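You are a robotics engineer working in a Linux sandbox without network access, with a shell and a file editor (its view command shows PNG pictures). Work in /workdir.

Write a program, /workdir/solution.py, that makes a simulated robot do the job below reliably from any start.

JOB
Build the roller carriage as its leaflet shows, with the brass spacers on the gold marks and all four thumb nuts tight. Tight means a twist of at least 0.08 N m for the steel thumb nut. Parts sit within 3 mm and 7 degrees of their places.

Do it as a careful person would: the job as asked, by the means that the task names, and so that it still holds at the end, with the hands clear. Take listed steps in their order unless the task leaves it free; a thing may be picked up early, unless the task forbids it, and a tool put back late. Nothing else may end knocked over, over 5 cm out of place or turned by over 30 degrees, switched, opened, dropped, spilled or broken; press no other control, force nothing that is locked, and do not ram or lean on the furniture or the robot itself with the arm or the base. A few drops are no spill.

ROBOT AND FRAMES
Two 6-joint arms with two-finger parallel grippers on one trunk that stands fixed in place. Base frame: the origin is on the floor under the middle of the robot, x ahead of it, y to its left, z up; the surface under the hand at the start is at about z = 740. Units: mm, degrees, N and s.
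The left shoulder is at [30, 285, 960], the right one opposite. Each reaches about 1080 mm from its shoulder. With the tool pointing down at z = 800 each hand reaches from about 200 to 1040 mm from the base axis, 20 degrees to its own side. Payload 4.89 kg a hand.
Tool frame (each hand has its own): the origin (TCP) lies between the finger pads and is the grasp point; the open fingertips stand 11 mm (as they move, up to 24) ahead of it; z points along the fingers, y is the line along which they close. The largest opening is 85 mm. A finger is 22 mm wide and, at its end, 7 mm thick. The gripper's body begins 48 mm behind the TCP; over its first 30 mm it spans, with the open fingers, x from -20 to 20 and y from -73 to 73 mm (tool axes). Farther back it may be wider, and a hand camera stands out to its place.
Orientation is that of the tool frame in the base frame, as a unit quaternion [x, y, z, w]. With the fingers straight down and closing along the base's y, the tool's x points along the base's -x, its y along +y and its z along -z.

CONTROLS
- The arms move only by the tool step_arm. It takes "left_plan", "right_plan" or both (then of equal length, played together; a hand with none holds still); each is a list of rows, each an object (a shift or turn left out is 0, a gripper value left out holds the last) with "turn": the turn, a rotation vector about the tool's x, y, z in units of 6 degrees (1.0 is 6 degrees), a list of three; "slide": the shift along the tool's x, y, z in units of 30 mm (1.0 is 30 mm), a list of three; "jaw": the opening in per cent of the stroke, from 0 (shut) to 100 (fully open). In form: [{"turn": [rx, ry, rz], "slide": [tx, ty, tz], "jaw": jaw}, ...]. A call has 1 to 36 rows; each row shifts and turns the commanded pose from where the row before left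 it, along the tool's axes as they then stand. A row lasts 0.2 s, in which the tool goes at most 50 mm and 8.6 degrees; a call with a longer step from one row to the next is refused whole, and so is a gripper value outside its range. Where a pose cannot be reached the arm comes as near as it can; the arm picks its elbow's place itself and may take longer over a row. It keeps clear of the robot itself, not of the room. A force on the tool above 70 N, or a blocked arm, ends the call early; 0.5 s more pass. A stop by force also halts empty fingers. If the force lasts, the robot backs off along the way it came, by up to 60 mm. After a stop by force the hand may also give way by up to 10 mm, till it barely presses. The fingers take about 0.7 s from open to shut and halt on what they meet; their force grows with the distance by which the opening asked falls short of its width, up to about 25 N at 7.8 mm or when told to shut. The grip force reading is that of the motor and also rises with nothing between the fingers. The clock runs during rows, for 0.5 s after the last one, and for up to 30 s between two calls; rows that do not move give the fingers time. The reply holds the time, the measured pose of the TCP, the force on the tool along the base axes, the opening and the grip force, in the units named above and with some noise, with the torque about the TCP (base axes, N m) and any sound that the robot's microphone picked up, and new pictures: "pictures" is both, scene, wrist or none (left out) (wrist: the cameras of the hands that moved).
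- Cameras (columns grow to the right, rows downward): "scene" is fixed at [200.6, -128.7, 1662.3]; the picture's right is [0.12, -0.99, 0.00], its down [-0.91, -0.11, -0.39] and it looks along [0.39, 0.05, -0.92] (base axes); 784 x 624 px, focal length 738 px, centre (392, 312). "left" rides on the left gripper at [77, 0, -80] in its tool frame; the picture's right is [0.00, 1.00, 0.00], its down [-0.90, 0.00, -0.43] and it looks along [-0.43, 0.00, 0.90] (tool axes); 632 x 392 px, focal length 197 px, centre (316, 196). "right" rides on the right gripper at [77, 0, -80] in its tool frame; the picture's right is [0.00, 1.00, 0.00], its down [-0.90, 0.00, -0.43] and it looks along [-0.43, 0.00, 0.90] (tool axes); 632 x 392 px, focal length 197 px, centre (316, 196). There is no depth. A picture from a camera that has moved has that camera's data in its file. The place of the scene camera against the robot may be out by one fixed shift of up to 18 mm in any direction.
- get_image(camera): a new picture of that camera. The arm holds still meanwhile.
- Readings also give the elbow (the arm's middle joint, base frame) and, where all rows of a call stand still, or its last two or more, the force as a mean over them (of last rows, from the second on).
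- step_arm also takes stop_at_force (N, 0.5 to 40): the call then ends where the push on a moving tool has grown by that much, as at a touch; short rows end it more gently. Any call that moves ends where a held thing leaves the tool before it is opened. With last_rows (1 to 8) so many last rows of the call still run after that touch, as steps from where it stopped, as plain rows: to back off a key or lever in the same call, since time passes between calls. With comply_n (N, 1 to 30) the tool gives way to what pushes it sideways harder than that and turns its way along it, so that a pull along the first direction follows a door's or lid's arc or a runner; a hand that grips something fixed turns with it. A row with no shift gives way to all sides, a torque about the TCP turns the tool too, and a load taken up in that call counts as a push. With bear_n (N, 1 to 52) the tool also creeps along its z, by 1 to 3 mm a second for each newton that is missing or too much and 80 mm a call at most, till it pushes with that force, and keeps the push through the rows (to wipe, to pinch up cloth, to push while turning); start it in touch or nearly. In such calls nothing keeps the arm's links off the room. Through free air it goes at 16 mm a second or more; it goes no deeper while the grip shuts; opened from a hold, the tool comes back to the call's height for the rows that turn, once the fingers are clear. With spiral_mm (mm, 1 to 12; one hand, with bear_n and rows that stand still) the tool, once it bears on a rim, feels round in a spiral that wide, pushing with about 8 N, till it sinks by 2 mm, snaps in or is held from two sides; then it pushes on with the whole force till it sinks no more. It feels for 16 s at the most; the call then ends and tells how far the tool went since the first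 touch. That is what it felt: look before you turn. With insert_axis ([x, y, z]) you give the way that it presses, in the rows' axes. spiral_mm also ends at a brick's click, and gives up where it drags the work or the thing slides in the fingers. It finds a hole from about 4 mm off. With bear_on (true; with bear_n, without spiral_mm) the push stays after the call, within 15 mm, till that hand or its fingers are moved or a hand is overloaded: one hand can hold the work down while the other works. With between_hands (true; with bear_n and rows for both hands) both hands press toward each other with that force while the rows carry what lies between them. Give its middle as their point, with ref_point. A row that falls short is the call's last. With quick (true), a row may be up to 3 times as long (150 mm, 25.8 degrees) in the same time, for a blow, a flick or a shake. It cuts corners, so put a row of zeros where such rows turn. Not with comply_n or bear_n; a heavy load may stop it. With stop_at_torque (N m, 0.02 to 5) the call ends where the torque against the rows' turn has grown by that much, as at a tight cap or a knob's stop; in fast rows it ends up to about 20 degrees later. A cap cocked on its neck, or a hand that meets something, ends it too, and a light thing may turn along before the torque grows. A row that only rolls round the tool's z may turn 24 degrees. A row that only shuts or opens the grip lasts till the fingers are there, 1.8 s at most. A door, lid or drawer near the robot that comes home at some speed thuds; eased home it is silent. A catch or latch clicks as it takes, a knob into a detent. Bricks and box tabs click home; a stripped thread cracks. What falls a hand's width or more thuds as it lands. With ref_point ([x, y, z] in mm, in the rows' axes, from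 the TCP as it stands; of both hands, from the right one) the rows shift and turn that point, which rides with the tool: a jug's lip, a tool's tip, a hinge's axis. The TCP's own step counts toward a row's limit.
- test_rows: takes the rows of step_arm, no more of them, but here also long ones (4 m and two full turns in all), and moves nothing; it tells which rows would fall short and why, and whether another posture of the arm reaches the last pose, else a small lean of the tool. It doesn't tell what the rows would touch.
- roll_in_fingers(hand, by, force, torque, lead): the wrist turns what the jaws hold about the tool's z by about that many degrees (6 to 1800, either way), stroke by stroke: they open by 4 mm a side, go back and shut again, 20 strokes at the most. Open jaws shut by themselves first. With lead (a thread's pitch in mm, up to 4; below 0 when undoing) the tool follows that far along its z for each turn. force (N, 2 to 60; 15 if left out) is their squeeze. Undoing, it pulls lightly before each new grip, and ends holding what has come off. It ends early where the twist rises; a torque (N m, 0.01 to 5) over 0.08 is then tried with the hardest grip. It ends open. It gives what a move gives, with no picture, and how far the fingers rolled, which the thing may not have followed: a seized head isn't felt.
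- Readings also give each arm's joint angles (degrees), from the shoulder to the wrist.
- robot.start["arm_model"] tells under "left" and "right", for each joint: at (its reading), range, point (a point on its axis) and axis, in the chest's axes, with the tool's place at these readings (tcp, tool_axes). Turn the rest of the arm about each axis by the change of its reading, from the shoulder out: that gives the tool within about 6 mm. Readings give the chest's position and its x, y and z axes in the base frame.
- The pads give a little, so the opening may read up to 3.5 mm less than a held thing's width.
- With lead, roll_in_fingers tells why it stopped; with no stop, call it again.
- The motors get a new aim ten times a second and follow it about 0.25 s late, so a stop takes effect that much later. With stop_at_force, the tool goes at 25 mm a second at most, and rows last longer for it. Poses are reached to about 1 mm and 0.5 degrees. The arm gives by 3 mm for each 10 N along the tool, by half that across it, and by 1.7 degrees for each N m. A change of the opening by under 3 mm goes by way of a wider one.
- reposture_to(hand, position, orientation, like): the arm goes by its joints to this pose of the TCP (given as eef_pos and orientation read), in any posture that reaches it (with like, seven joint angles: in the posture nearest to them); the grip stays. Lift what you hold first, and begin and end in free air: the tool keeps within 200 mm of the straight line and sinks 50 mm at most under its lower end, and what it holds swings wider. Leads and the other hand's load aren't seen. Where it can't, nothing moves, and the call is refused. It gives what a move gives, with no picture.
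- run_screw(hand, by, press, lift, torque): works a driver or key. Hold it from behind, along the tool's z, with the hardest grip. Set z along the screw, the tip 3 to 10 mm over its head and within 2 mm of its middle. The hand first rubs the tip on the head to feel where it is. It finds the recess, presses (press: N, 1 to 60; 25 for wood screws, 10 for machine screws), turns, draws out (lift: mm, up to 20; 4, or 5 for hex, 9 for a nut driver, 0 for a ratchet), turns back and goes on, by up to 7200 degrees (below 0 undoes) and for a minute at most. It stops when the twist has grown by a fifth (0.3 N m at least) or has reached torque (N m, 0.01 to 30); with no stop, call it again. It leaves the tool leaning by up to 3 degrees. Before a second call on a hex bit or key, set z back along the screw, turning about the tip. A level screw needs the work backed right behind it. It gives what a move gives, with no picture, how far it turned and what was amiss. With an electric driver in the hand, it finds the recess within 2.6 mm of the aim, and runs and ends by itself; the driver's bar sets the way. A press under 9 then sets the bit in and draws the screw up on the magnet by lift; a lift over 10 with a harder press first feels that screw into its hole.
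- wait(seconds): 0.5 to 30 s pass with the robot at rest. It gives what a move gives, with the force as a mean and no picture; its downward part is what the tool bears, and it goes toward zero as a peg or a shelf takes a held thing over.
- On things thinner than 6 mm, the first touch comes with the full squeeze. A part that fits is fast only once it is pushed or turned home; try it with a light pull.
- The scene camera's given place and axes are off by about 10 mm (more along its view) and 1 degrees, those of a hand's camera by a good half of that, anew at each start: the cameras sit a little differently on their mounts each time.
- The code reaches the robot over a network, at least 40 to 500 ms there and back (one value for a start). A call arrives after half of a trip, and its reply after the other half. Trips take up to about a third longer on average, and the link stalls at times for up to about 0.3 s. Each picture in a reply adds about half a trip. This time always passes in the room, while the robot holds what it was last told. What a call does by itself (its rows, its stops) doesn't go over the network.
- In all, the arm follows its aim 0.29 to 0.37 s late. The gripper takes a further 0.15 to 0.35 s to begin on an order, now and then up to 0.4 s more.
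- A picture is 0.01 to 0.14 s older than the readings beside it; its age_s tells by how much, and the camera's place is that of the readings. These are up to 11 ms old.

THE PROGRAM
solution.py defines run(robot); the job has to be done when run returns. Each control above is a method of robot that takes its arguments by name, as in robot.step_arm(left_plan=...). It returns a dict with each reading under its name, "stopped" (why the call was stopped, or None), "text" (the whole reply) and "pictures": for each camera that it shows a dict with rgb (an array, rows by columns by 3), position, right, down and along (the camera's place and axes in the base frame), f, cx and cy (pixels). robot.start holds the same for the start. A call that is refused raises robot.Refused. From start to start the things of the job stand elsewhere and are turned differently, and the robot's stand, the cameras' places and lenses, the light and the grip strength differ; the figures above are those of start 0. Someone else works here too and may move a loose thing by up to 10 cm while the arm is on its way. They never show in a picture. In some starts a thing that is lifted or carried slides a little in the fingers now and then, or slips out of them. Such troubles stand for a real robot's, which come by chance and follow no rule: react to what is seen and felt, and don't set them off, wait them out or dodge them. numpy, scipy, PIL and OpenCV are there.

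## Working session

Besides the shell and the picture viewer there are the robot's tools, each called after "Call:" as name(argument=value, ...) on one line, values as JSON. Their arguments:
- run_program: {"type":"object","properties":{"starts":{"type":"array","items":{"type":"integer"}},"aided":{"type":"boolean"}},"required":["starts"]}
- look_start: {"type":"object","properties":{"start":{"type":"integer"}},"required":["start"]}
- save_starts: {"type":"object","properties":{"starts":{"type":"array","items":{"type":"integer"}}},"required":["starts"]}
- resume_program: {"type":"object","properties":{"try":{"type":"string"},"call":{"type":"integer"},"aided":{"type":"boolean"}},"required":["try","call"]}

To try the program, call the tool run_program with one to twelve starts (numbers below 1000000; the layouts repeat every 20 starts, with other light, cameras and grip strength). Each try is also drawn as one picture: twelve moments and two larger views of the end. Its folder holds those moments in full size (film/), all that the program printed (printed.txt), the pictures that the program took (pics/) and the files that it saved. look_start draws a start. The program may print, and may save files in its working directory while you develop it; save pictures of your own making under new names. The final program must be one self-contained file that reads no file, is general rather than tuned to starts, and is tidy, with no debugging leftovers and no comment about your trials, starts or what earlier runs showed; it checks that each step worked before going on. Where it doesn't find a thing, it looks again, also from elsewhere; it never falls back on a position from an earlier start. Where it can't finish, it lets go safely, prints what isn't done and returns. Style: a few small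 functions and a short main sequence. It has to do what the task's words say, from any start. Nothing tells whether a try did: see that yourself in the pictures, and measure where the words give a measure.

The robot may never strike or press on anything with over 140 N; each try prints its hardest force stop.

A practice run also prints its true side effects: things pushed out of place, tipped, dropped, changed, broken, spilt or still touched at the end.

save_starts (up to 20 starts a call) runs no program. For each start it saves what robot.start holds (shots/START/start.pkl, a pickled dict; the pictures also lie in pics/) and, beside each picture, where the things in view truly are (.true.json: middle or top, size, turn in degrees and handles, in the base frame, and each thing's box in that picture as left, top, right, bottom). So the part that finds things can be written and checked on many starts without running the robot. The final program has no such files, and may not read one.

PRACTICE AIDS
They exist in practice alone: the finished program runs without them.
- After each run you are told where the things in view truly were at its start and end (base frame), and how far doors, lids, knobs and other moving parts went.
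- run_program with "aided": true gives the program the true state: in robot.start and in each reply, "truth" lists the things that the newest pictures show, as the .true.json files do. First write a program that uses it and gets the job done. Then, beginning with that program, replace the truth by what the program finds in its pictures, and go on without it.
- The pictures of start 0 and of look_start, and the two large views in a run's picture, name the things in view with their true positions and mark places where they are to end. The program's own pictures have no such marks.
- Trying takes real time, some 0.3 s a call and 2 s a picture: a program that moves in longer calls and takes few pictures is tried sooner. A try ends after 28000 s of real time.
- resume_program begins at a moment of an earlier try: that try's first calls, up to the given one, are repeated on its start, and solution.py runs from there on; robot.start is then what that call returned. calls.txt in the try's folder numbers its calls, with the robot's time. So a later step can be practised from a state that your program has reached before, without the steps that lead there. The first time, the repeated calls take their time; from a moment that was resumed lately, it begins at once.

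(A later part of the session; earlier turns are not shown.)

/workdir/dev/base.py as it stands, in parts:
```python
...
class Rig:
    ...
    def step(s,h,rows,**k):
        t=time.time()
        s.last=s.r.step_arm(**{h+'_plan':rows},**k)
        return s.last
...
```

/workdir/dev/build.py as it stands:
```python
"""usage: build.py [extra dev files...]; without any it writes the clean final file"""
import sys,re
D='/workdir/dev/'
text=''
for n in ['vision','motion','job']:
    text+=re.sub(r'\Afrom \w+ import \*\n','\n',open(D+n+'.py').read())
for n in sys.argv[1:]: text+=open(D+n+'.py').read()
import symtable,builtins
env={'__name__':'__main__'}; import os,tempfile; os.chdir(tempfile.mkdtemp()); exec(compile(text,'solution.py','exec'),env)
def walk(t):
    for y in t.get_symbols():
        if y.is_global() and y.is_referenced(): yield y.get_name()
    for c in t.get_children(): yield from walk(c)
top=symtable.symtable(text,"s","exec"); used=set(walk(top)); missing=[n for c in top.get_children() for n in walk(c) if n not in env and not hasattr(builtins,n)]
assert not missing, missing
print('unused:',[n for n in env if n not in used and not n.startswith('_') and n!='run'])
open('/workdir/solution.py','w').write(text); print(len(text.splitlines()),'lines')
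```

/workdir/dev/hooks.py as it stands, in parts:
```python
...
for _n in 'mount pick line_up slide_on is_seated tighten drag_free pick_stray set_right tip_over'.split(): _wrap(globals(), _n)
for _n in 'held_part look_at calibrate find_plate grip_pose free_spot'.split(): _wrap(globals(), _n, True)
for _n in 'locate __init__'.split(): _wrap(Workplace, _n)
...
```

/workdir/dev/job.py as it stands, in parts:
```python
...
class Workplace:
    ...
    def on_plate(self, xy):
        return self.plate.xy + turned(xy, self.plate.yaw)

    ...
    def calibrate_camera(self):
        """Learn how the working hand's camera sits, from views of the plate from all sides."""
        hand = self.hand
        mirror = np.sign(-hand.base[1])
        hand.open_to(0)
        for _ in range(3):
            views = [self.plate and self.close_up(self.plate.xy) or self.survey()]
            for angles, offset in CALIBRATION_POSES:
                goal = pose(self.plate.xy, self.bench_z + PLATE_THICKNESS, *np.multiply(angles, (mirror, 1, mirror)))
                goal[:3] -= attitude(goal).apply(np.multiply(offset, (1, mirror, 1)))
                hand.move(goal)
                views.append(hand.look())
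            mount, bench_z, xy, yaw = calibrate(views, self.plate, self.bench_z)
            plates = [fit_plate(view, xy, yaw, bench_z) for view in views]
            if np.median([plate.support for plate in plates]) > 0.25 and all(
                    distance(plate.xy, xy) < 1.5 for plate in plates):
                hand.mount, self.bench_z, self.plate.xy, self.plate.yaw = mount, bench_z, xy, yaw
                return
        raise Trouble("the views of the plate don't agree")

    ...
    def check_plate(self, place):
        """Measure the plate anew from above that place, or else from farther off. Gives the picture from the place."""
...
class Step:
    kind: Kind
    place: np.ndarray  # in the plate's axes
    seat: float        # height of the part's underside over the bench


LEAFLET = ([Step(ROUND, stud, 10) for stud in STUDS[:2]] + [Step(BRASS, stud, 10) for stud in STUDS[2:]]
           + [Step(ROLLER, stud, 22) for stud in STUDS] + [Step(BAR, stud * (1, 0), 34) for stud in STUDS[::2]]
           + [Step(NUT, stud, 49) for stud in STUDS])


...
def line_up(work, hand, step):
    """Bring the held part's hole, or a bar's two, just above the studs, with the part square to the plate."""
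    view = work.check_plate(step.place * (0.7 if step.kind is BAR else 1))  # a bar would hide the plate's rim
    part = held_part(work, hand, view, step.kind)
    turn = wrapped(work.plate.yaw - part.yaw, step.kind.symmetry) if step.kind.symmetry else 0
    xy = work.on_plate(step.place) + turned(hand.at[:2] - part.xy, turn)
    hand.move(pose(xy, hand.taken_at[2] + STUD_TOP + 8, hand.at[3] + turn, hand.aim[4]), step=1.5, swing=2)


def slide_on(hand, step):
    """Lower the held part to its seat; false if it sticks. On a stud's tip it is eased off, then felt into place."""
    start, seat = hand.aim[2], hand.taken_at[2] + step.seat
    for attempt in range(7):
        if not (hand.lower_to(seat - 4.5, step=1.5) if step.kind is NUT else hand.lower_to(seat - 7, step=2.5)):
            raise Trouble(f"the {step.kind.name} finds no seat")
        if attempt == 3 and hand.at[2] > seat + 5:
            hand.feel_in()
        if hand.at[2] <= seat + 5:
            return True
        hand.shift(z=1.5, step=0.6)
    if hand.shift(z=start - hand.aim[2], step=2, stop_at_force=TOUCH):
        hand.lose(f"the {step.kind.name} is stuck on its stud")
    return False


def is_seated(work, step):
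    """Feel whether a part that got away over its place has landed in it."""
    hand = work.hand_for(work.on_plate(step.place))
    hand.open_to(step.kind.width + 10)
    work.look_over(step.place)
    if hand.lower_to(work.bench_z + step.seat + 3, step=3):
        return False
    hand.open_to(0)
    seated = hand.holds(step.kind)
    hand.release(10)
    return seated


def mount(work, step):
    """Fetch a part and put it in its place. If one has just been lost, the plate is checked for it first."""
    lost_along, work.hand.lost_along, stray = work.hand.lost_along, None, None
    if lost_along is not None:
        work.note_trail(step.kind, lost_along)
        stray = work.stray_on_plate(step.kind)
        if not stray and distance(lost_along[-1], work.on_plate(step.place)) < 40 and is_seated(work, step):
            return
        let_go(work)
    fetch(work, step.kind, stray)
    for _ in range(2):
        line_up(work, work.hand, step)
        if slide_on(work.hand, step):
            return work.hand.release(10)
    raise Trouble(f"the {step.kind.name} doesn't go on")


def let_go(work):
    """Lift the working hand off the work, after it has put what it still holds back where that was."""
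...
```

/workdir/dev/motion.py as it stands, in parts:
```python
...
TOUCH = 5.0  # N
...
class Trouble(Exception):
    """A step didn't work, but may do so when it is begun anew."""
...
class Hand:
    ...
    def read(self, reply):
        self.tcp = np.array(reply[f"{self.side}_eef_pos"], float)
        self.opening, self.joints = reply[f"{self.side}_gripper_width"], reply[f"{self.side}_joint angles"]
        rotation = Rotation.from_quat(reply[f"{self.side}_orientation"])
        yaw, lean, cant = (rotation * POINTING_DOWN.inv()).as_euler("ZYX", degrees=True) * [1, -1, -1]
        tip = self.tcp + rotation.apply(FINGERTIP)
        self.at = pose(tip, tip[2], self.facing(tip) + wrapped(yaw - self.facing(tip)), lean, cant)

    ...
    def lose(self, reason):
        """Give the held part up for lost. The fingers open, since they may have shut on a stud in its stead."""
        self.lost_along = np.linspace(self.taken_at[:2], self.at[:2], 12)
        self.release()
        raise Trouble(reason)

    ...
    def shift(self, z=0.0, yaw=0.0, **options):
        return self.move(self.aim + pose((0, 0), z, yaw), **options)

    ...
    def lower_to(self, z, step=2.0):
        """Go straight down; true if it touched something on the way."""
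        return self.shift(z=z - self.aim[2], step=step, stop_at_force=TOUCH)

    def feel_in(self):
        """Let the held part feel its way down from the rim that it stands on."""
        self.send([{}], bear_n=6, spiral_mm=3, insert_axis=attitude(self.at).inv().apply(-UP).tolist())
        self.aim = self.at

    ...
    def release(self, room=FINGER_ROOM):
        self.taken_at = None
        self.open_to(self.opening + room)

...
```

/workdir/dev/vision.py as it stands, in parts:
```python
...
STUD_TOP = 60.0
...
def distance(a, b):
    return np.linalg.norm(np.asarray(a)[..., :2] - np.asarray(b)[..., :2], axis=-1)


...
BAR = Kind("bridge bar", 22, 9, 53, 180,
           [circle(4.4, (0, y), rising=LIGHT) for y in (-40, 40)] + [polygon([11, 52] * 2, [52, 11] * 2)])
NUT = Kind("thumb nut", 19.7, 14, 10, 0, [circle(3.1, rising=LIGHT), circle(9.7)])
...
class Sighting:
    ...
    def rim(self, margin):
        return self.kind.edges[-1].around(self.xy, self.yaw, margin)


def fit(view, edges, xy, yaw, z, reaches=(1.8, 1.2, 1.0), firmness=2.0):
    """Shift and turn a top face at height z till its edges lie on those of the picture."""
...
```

```bash
cd /workdir && python3 - <<'E'
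p='dev/job.py'; s=open(p).read()
old=s[s.index('def slide_on'):s.index('def is_seated')]
new='''def slide_on(hand, step):
    """Lower the held part to its seat; false if it must be lined up anew. It is eased off a rim, then felt past it."""
    start, seat = hand.aim, hand.taken_at[2] + step.seat
    for attempt in range(7):
        if not (hand.lower_to(seat - 4.5, step=1.5) if step.kind is NUT else hand.lower_to(seat - 7, step=2.5)):
            raise Trouble(f"the {step.kind.name} finds no seat")
        if hand.at[2] > hand.taken_at[2] + STUD_TOP + 1.5:  # it meets the stud early: it has slid down in the fingers
            hand.taken_at[2] = hand.at[2] - STUD_TOP
            break
        if attempt == 3 and hand.at[2] > seat + 5:
            hand.feel_in()
        if distance(hand.at, start) > 5:  # it has gone down beside the stud
            break
        if hand.at[2] <= seat + 5:
            return True
        hand.shift(z=1.5, step=0.6)
    if hand.shift(z=start[2] - hand.aim[2], step=2, stop_at_force=TOUCH):
        hand.lose(f"the {step.kind.name} is stuck on its stud")
    return False


def check_placed(work, step):
    """Look whether the part just let go has stayed in its place."""
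    view = work.check_plate(step.viewpoint)
    xy = work.on_plate(step.place)
    seen = fit(view, step.kind.edges[-1:], xy, work.plate.yaw, work.bench_z + step.seat + step.kind.height)
    if seen.support < 0.25 or distance(seen.xy, xy) > 2.5:
        work.hand.lost_along = [xy]
        raise Trouble(f"the {step.kind.name} isn't seen in its place")
    return seen


'''
s=s.replace(old,new)
s=s.replace('''    seat: float        # height of the part's underside over the bench
''','''    seat: float        # height of the part's underside over the bench

    @property
    def viewpoint(self):
        """The place from above which it is looked at. Right over its own, a bar would hide the plate's rim."""
        return self.place * (0.7 if self.kind is BAR else 1)
''')
s=s.replace('''    view = work.check_plate(step.place * (0.7 if step.kind is BAR else 1))  # a bar would hide the plate's rim
''','''    view = work.check_plate(step.viewpoint)
''')
s=s.replace('''    for _ in range(2):
        line_up(work, work.hand, step)
        if slide_on(work.hand, step):
            return work.hand.release(10)
''','''    for _ in range(3):
        line_up(work, work.hand, step)
        if slide_on(work.hand, step):
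            work.hand.release(10)
            let_go(work)
            return check_placed(work, step)
''')
open(p,'w').write(s)
p='dev/hooks.py'; s=open(p).read()
s=s.replace("'held_part look_at","'check_placed held_part look_at")
open(p,'w').write(s)
E
awk 'length>120{print FILENAME": "FNR": "length}' dev/job.py; python3 dev/build.py hooks x_notight
```

```text
unused: []
1193 lines
```

Call:
run_program(starts=[209,41,50,27], aided=true)

```text
start 209: the program ran to its end; ended at 596 s after 321 calls; force stops 0; side effects: none; picture: runs/029_start209/film.png
truly, at the start (base frame, mm): black carriage plate middle [670.0, -39.0, 770.0], turned -8.0 degrees; round spacer middle [554.0, -83.0, 746.0], turned 68.0 degrees; white guide roller middle [430.0, -138.0, 746.0], turned 45.0 degrees; round spacer middle [517.0, -51.0, 746.0], turned 171.0 degrees; white guide roller middle [555.0, 42.0, 746.0], turned 163.0 degrees; brass spacer middle [582.0, -199.0, 746.0], turned -170.0 degrees; white guide roller middle [523.0, -183.0, 746.0], turned -161.0 degrees; brass spacer middle [593.0, -128.0, 746.0], turned 31.0 degrees; white guide roller middle [484.0, 64.0, 746.0], turned -44.0 degrees; orange bridge bar middle [513.0, 168.0, 744.0], turned -90.0 degrees; orange bridge bar middle [671.0, -268.0, 744.0], turned -15.0 degrees; steel thumb nut middle [588.0, 85.0, 747.0], turned 113.0 degrees; steel thumb nut middle [429.0, 118.0, 747.0], turned 6.0 degrees; steel thumb nut middle [834.0, -66.0, 747.0], turned 121.0 degrees; steel thumb nut middle [693.0, -178.0, 747.0], turned 64.0 degrees; roller carriage leaflet middle [819.0, 236.0, 873.0], turned -32.0 degrees
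truly, at the end (base frame, mm): black carriage plate middle [669.0, -39.0, 770.0], turned -8.0 degrees; white guide roller middle [708.0, -3.0, 768.0], turned 4.0 degrees; white guide roller middle [641.0, 5.0, 768.0], turned -155.0 degrees; white guide roller middle [630.0, -74.0, 768.0], turned 82.0 degrees; white guide roller middle [698.0, -83.0, 768.0], turned -102.0 degrees; orange bridge bar middle [703.0, -44.0, 778.0], turned -8.0 degrees; orange bridge bar middle [635.0, -34.0, 778.0], turned -8.0 degrees; steel thumb nut middle [698.0, -83.0, 796.0], turned 65.0 degrees; steel thumb nut middle [630.0, -74.0, 796.0], turned -152.0 degrees; steel thumb nut middle [708.0, -3.0, 796.0], turned 93.0 degrees; steel thumb nut middle [641.0, 6.0, 796.0], turned 127.0 degrees
truly, parts that move: flat spares box right front ear turns from 90 (shut) to 0 (open) degrees: -0 at the start, -0 to -0 on the way, -0 at the end; flat spares box inner wall turns from 90 (shut) to 0 (open) degrees: 0 at the start, 0 to 0 on the way, 0 at the end
calls 321 rt 722

start 41: the program ran to its end; ended at 623 s after 330 calls; force stops 0; side effects: none; picture: runs/029_start41/film.png
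truly, at the start (base frame, mm): black carriage plate middle [610.0, 7.0, 770.0], turned -60.0 degrees; round spacer middle [520.0, -185.0, 746.0], turned -1.0 degrees; white guide roller middle [410.0, -164.0, 746.0], turned 90.0 degrees; round spacer middle [451.0, 83.0, 746.0], turned -25.0 degrees; white guide roller middle [310.0, -46.0, 746.0], turned 16.0 degrees; brass spacer middle [502.0, 57.0, 746.0], turned 93.0 degrees; white guide roller middle [579.0, -277.0, 746.0], turned -74.0 degrees; brass spacer middle [677.0, -105.0, 746.0], turned 164.0 degrees; white guide roller middle [518.0, -80.0, 746.0], turned -117.0 degrees; orange bridge bar middle [363.0, 35.0, 744.0], turned -133.0 degrees; orange bridge bar middle [728.0, -113.0, 744.0], turned 138.0 degrees; steel thumb nut middle [281.0, -1.0, 747.0], turned -110.0 degrees; steel thumb nut middle [532.0, 127.0, 747.0], turned 119.0 degrees; steel thumb nut middle [550.0, -144.0, 747.0], turned 121.0 degrees; steel thumb nut middle [788.0, -158.0, 747.0], turned 61.0 degrees; flat spares box inner wall middle [720.0, -296.0, 741.0], turned to 0.0 degrees (shut 90.0, open 0.0)
truly, at the end (base frame, mm): black carriage plate middle [609.0, 7.0, 770.0], turned -60.0 degrees; round spacer middle [627.0, 57.0, 756.0], turned -23.0 degrees; white guide roller middle [626.0, 57.0, 768.0], turned 140.0 degrees; round spacer middle [558.0, 16.0, 756.0], turned 45.0 degrees; white guide roller middle [591.0, -42.0, 768.0], turned -114.0 degrees; brass spacer middle [661.0, -2.0, 756.0], turned 59.0 degrees; white guide roller middle [557.0, 16.0, 768.0], turned 33.0 degrees; brass spacer middle [592.0, -42.0, 756.0], turned 60.0 degrees; white guide roller middle [660.0, -2.0, 768.0], turned -127.0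 degrees; orange bridge bar middle [592.0, 37.0, 778.0], turned 120.0 degrees; orange bridge bar middle [626.0, -22.0, 778.0], turned 120.0 degrees; steel thumb nut middle [661.0, -2.0, 796.0], turned -139.0 degrees; steel thumb nut middle [592.0, -42.0, 796.0], turned 10.0 degrees; steel thumb nut middle [557.0, 16.0, 796.0], turned -140.0 degrees; steel thumb nut middle [626.0, 57.0, 796.0], turned 62.0 degrees
truly, parts that move: flat spares box inner wall turns from 90 (shut) to 0 (open) degrees: 0 at the start, 0 to 0 on the way, 0 at the end; flat spares box left front ear turns from 90 (shut) to 0 (open) degrees: -0 at the start, -0 to -0 on the way, -0 at the end
Trying again: the guide roller isn't as it was seen before.
calls 330 rt 741

start 50: the program ran to its end; ended at 891 s after 407 calls; force stops 0; side effects: none; picture: runs/029_start50/film.png
truly, at the start (base frame, mm): black carriage plate middle [586.0, 6.0, 770.0], turned 158.0 degrees; round spacer middle [611.0, 167.0, 746.0], turned -152.0 degrees; white guide roller middle [388.0, -19.0, 746.0], turned 97.0 degrees; round spacer middle [687.0, 118.0, 746.0], turned -108.0 degrees; white guide roller middle [540.0, 150.0, 746.0], turned -2.0 degrees; brass spacer middle [797.0, -67.0, 746.0], turned -54.0 degrees; white guide roller middle [704.0, -36.0, 746.0], turned 31.0 degrees; brass spacer middle [270.0, 59.0, 746.0], turned -70.0 degrees; white guide roller middle [735.0, 34.0, 746.0], turned -143.0 degrees; orange bridge bar middle [446.0, 96.0, 744.0], turned 165.0 degrees; orange bridge bar middle [485.0, -122.0, 744.0], turned -138.0 degrees; steel thumb nut middle [566.0, 212.0, 747.0], turned -53.0 degrees; steel thumb nut middle [492.0, 254.0, 747.0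], turned -66.0 degrees; steel thumb nut middle [664.0, -66.0, 747.0], turned -66.0 degrees; steel thumb nut middle [403.0, 141.0, 747.0], turned 134.0 degrees; flat spares box inner wall middle [685.0, -190.0, 741.0], turned to 0.0 degrees (shut 90.0, open 0.0)
truly, at the end (base frame, mm): black carriage plate middle [586.0, 9.0, 770.0], turned 159.0 degrees; round spacer middle [603.0, -41.0, 756.0], turned 137.0 degrees; white guide roller middle [540.0, -16.0, 768.0], turned -156.0 degrees; round spacer middle [633.0, 34.0, 756.0], turned -96.0 degrees; white guide roller middle [632.0, 33.0, 768.0], turned 16.0 degrees; brass spacer middle [569.0, 59.0, 756.0], turned -23.0 degrees; white guide roller middle [569.0, 59.0, 768.0], turned 69.0 degrees; white guide roller middle [603.0, -41.0, 768.0], turned 167.0 degrees; orange bridge bar middle [554.0, 21.0, 778.0], turned 159.0 degrees; orange bridge bar middle [618.0, -4.0, 778.0], turned -21.0 degrees; steel thumb nut middle [603.0, -41.0, 796.0], turned -125.0 degrees; steel thumb nut middle [569.0, 58.0, 796.0], turned -58.0 degrees; steel thumb nut middle [632.0, 34.0, 796.0], turned -17.0 degrees; steel thumb nut middle [540.0, -16.0, 796.0], turned -127.0 degrees
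truly, parts that move: flat spares box inner wall turns from 90 (shut) to 0 (open) degrees: 0 at the start, 0 to 0 on the way, 0 at the end; flat spares box left front ear turns from 90 (shut) to 0 (open) degrees: -0 at the start, -0 to -0 on the way, -0 at the end
Trying again: the round spacer isn't as it was seen before.
Trying again: the part has slipped out of the fingers.
Trying again: the part has slipped out of the fingers.
calls 407 rt 1099

start 27: the program ran to its end; ended at 607 s after 336 calls; force stops 0; side effects: none; picture: runs/029_start27/film.png
truly, at the start (base frame, mm): black carriage plate middle [628.0, 17.0, 770.0], turned -35.0 degrees; round spacer middle [582.0, 210.0, 746.0], turned 82.0 degrees; white guide roller middle [519.0, -80.0, 746.0], turned -76.0 degrees; round spacer middle [487.0, -119.0, 746.0], turned -146.0 degrees; white guide roller middle [377.0, -83.0, 746.0], turned -44.0 degrees; brass spacer middle [467.0, -59.0, 746.0], turned 129.0 degrees; white guide roller middle [532.0, -147.0, 746.0], turned -48.0 degrees; brass spacer middle [808.0, -194.0, 746.0], turned 19.0 degrees; white guide roller middle [742.0, -68.0, 746.0], turned -14.0 degrees; orange bridge bar middle [405.0, 18.0, 744.0], turned 98.0 degrees; orange bridge bar middle [700.0, -284.0, 744.0], turned -63.0 degrees; steel thumb nut middle [738.0, -150.0, 747.0], turned -113.0 degrees; steel thumb nut middle [537.0, 130.0, 747.0], turned -52.0 degrees; steel thumb nut middle [797.0, -20.0, 747.0], turned -124.0 degrees; steel thumb nut middle [677.0, 158.0, 747.0], turned 89.0 degrees; flat spares box inner wall middle [791.0, -296.0, 741.0], turned to 0.0 degrees (shut 90.0, open 0.0)
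truly, at the end (base frame, mm): black carriage plate middle [628.0, 17.0, 770.0], turned -35.0 degrees; round spacer middle [577.0, 4.0, 756.0], turned 178.0 degrees; white guide roller middle [679.0, 30.0, 768.0], turned -61.0 degrees; round spacer middle [623.0, 69.0, 756.0], turned -151.0 degrees; white guide roller middle [623.0, 69.0, 768.0], turned -40.0 degrees; brass spacer middle [633.0, -35.0, 756.0], turned 85.0 degrees; white guide roller middle [633.0, -35.0, 768.0], turned -112.0 degrees; brass spacer middle [679.0, 30.0, 756.0], turned 144.0 degrees; white guide roller middle [577.0, 4.0, 768.0], turned 100.0 degrees; orange bridge bar middle [600.0, 37.0, 778.0], turned 145.0 degrees; orange bridge bar middle [656.0, -2.0, 778.0], turned -35.0 degrees; steel thumb nut middle [577.0, 4.0, 796.0], turned 11.0 degrees; steel thumb nut middle [679.0, 30.0, 796.0], turned 33.0 degrees; steel thumb nut middle [623.0, 69.0, 796.0], turned -99.0 degrees; steel thumb nut middle [633.0, -35.0, 796.0], turned 14.0 degrees
truly, parts that move: flat spares box inner wall turns from 90 (shut) to 0 (open) degrees: 0 at the start, 0 to 0 on the way, 0 at the end
Trying again: the part has slipped out of the fingers.
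calls 336 rt 725
```

```bash
cd /workdir; ls; ls runs | tail -20; grep "< check_placed" runs/029*/log.txt | head -80
```

```text
dev
pics
runs
shots
solution.py
start0
v
026_start62
026_start63
026_start64
026_start65
026_start66
027_start200
027_start201
027_start202
027_start203
027_start204
027_start205
027_start206
027_start207
027_start208
027_start209
028_start209
029_start209
029_start27
029_start41
029_start50
runs/029_start209/log.txt:[51 100s rt133]  < check_placed < [631.   -73.64] yaw 352.3 sup 0.66 gr [0.2]> 
runs/029_start209/log.txt:[71 139s rt179]  < check_placed < [641.64   5.55] yaw 352.1 sup 0.65 gr [0.38]> 
runs/029_start209/log.txt:[93 182s rt231]  < check_placed < [698.65 -83.57] yaw 354.7 sup 0.63 gr [0.18]> 
runs/029_start209/log.txt:[113 222s rt275]  < check_placed < [709.63  -3.82] yaw 352.4 sup 0.72 gr [0.23]> 
runs/029_start209/log.txt:[133 261s rt321]  < check_placed < [630.65 -73.69] yaw 352.2 sup 0.74 gr [0.19]> 
runs/029_start209/log.txt:[153 300s rt360]  < check_placed < [641.98   5.58] yaw 352.1 sup 0.61 gr [0.23]> 
runs/029_start209/log.txt:[173 336s rt400]  < check_placed < [698.45 -82.84] yaw 352.2 sup 0.73 gr [0.17]> 
runs/029_start209/log.txt:[193 374s rt436]  < check_placed < [709.44  -3.79] yaw 352.2 sup 0.75 gr [0.2]> 
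runs/029_start209/log.txt:[213 411s rt471]  < check_placed < [635.91 -34.56] yaw 352.3 sup 0.45 gr [0.13]> 
runs/029_start209/log.txt:[233 448s rt518]  < check_placed < [703.34 -44.62] yaw 351.6 sup 0.65 gr [0.29]> 
runs/029_start209/log.txt:[253 483s rt563]  < check_placed < [630.49 -73.66] yaw 352.0 sup 0.82 gr [0.15]> 
runs/029_start209/log.txt:[273 518s rt612]  < check_placed < [640.97   5.36] yaw 352.1 sup 0.92 gr [0.2]> 
runs/029_start209/log.txt:[293 550s rt662]  < check_placed < [698.   -83.07] yaw 352.2 sup 0.69 gr [0.12]> 
runs/029_start209/log.txt:[319 590s rt719]  < check_placed < [708.2   -3.52] yaw 352.4 sup 0.92 gr [0.21]> 
runs/029_start27/log.txt:[49 92s rt117]  < check_placed < [577.52   3.7 ] yaw 324.8 sup 0.70 gr [0.17]> 
runs/029_start27/log.txt:[77 153s rt198]  < check_placed < [623.5   69.09] yaw 324.9 sup 0.71 gr [0.21]> 
runs/029_start27/log.txt:[97 193s rt241]  < check_placed < [632.96 -35.61] yaw 325.1 sup 0.56 gr [0.15]> 
runs/029_start27/log.txt:[117 233s rt284]  < check_placed < [679.09  29.72] yaw 324.4 sup 0.70 gr [0.22]> 
runs/029_start27/log.txt:[137 268s rt325]  < check_placed < [577.63   4.03] yaw 324.8 sup 0.62 gr [0.05]> 
runs/029_start27/log.txt:[157 305s rt368]  < check_placed < [623.69  68.9 ] yaw 324.9 sup 0.69 gr [0.03]> 
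runs/029_start27/log.txt:[177 340s rt409]  < check_placed < [632.84 -35.58] yaw 324.8 sup 0.82 gr [0.05]> 
runs/029_start27/log.txt:[197 374s rt445]  < check_placed < [679.46  29.83] yaw 324.8 sup 0.70 gr [0.06]> 
runs/029_start27/log.txt:[217 409s rt484]  < check_placed < [600.95  36.58] yaw 324.4 sup 0.60 gr [-0.]> 
runs/029_start27/log.txt:[237 444s rt528]  < check_placed < [656.4   -3.09] yaw 324.7 sup 0.45 gr [0.04]> 
runs/029_start27/log.txt:[257 476s rt569]  < check_placed < [577.7    3.21] yaw 325.1 sup 0.68 gr [-0.05]> 
runs/029_start27/log.txt:[277 507s rt612]  < check_placed < [623.    68.88] yaw 325.4 sup 0.87 gr [0.08]> 
runs/029_start27/log.txt:[297 537s rt662]  < check_placed < [632.6  -35.43] yaw 325.3 sup 0.73 gr [0.07]> 
runs/029_start27/log.txt:[334 601s rt722]  < check_placed < [678.99  30.21] yaw 325.2 sup 0.85 gr [0.06]> 
runs/029_start41/log.txt:[49 94s rt126]  < check_placed < [558.67  16.5 ] yaw 300.0 sup 0.82 gr [0.45]> 
runs/029_start41/log.txt:[75 151s rt199]  < check_placed < [627.36  56.37] yaw 300.0 sup 0.70 gr [0.35]> 
runs/029_start41/log.txt:[97 195s rt249]  < check_placed < [592.12 -43.17] yaw 302.1 sup 0.61 gr [-0.]> 
runs/029_start41/log.txt:[117 235s rt293]  < check_placed < [661.55  -2.76] yaw 296.7 sup 0.63 gr [0.16]> 
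runs/029_start41/log.txt:[146 288s rt351]  < check_placed < [557.69  17.  ] yaw 300.0 sup 0.67 gr [0.15]> 
runs/029_start41/log.txt:[166 328s rt392]  < check_placed < [627.24  56.11] yaw 299.9 sup 0.32 gr [0.36]> 
runs/029_start41/log.txt:[188 370s rt439]  < check_placed < [591.98 -43.02] yaw 299.9 sup 0.73 gr [0.21]> 
runs/029_start41/log.txt:[208 408s rt476]  < check_placed < [661.66  -2.55] yaw 300.0 sup 0.52 gr [0.11]> 
runs/029_start41/log.txt:[228 447s rt522]  < check_placed < [592.36  36.4 ] yaw 300.2 sup 0.50 gr [0.15]> 
runs/029_start41/log.txt:[248 482s rt561]  < check_placed < [626.74 -22.57] yaw 300.0 sup 0.40 gr [0.17]> 
runs/029_start41/log.txt:[268 514s rt607]  < check_placed < [557.72  15.8 ] yaw 300.3 sup 0.80 gr [0.02]> 
runs/029_start41/log.txt:[288 548s rt647]  < check_placed < [627.19  55.9 ] yaw 300.4 sup 0.68 gr [0.1]> 
runs/029_start41/log.txt:[308 581s rt698]  < check_placed < [592.06 -43.  ] yaw 300.1 sup 1.00 gr [-0.11]> 
runs/029_start41/log.txt:[328 617s rt737]  < check_placed < [661.18  -2.19] yaw 300.1 sup 0.89 gr [0.22]> 
runs/029_start50/log.txt:[63 145s rt198]  < check_placed < [632.99  33.62] yaw 158.4 sup 0.70 gr [0.54]> 
runs/029_start50/log.txt:[83 187s rt245]  < check_placed < [603.12 -40.12] yaw 158.4 sup 0.67 gr [0.31]> 
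runs/029_start50/log.txt:[118 267s rt345]  < check_placed < [569.65  59.21] yaw 155.1 sup 0.39 gr [0.43]> 
runs/029_start50/log.txt:[150 360s rt453]  < check_placed < [540.04 -15.41] yaw 161.9 sup 0.34 gr [0.4]> 
runs/029_start50/log.txt:[170 402s rt492]  < check_placed < [632.56  33.34] yaw 158.3 sup 0.43 gr [0.5]> 
runs/029_start50/log.txt:[190 442s rt533]  < check_placed < [603.36 -40.48] yaw 158.4 sup 0.67 gr [0.27]> 
runs/029_start50/log.txt:[236 542s rt624]  < check_placed < [569.68  59.32] yaw 158.2 sup 0.46 gr [0.34]> 
runs/029_start50/log.txt:[276 632s rt713]  < check_placed < [539.92 -15.83] yaw 158.3 sup 0.38 gr [0.38]> 
runs/029_start50/log.txt:[296 678s rt751]  < check_placed < [617.82  -4.55] yaw 157.8 sup 0.70 gr [0.39]> 
runs/029_start50/log.txt:[316 718s rt796]  < check_placed < [554.29  21.75] yaw 159.2 sup 0.70 gr [0.4]> 
runs/029_start50/log.txt:[338 758s rt854]  < check_placed < [632.74  34.33] yaw 158.6 sup 0.85 gr [0.17]> 
runs/029_start50/log.txt:[358 794s rt920]  < check_placed < [603.56 -40.67] yaw 158.2 sup 0.78 gr [0.13]> 
runs/029_start50/log.txt:[378 832s rt974]  < check_placed < [568.98  58.68] yaw 158.5 sup 0.92 gr [0.16]> 
runs/029_start50/log.txt:[405 883s rt1094]  < check_placed < [540.24 -16.52] yaw 158.6 sup 0.89 gr [0.12]> 
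```

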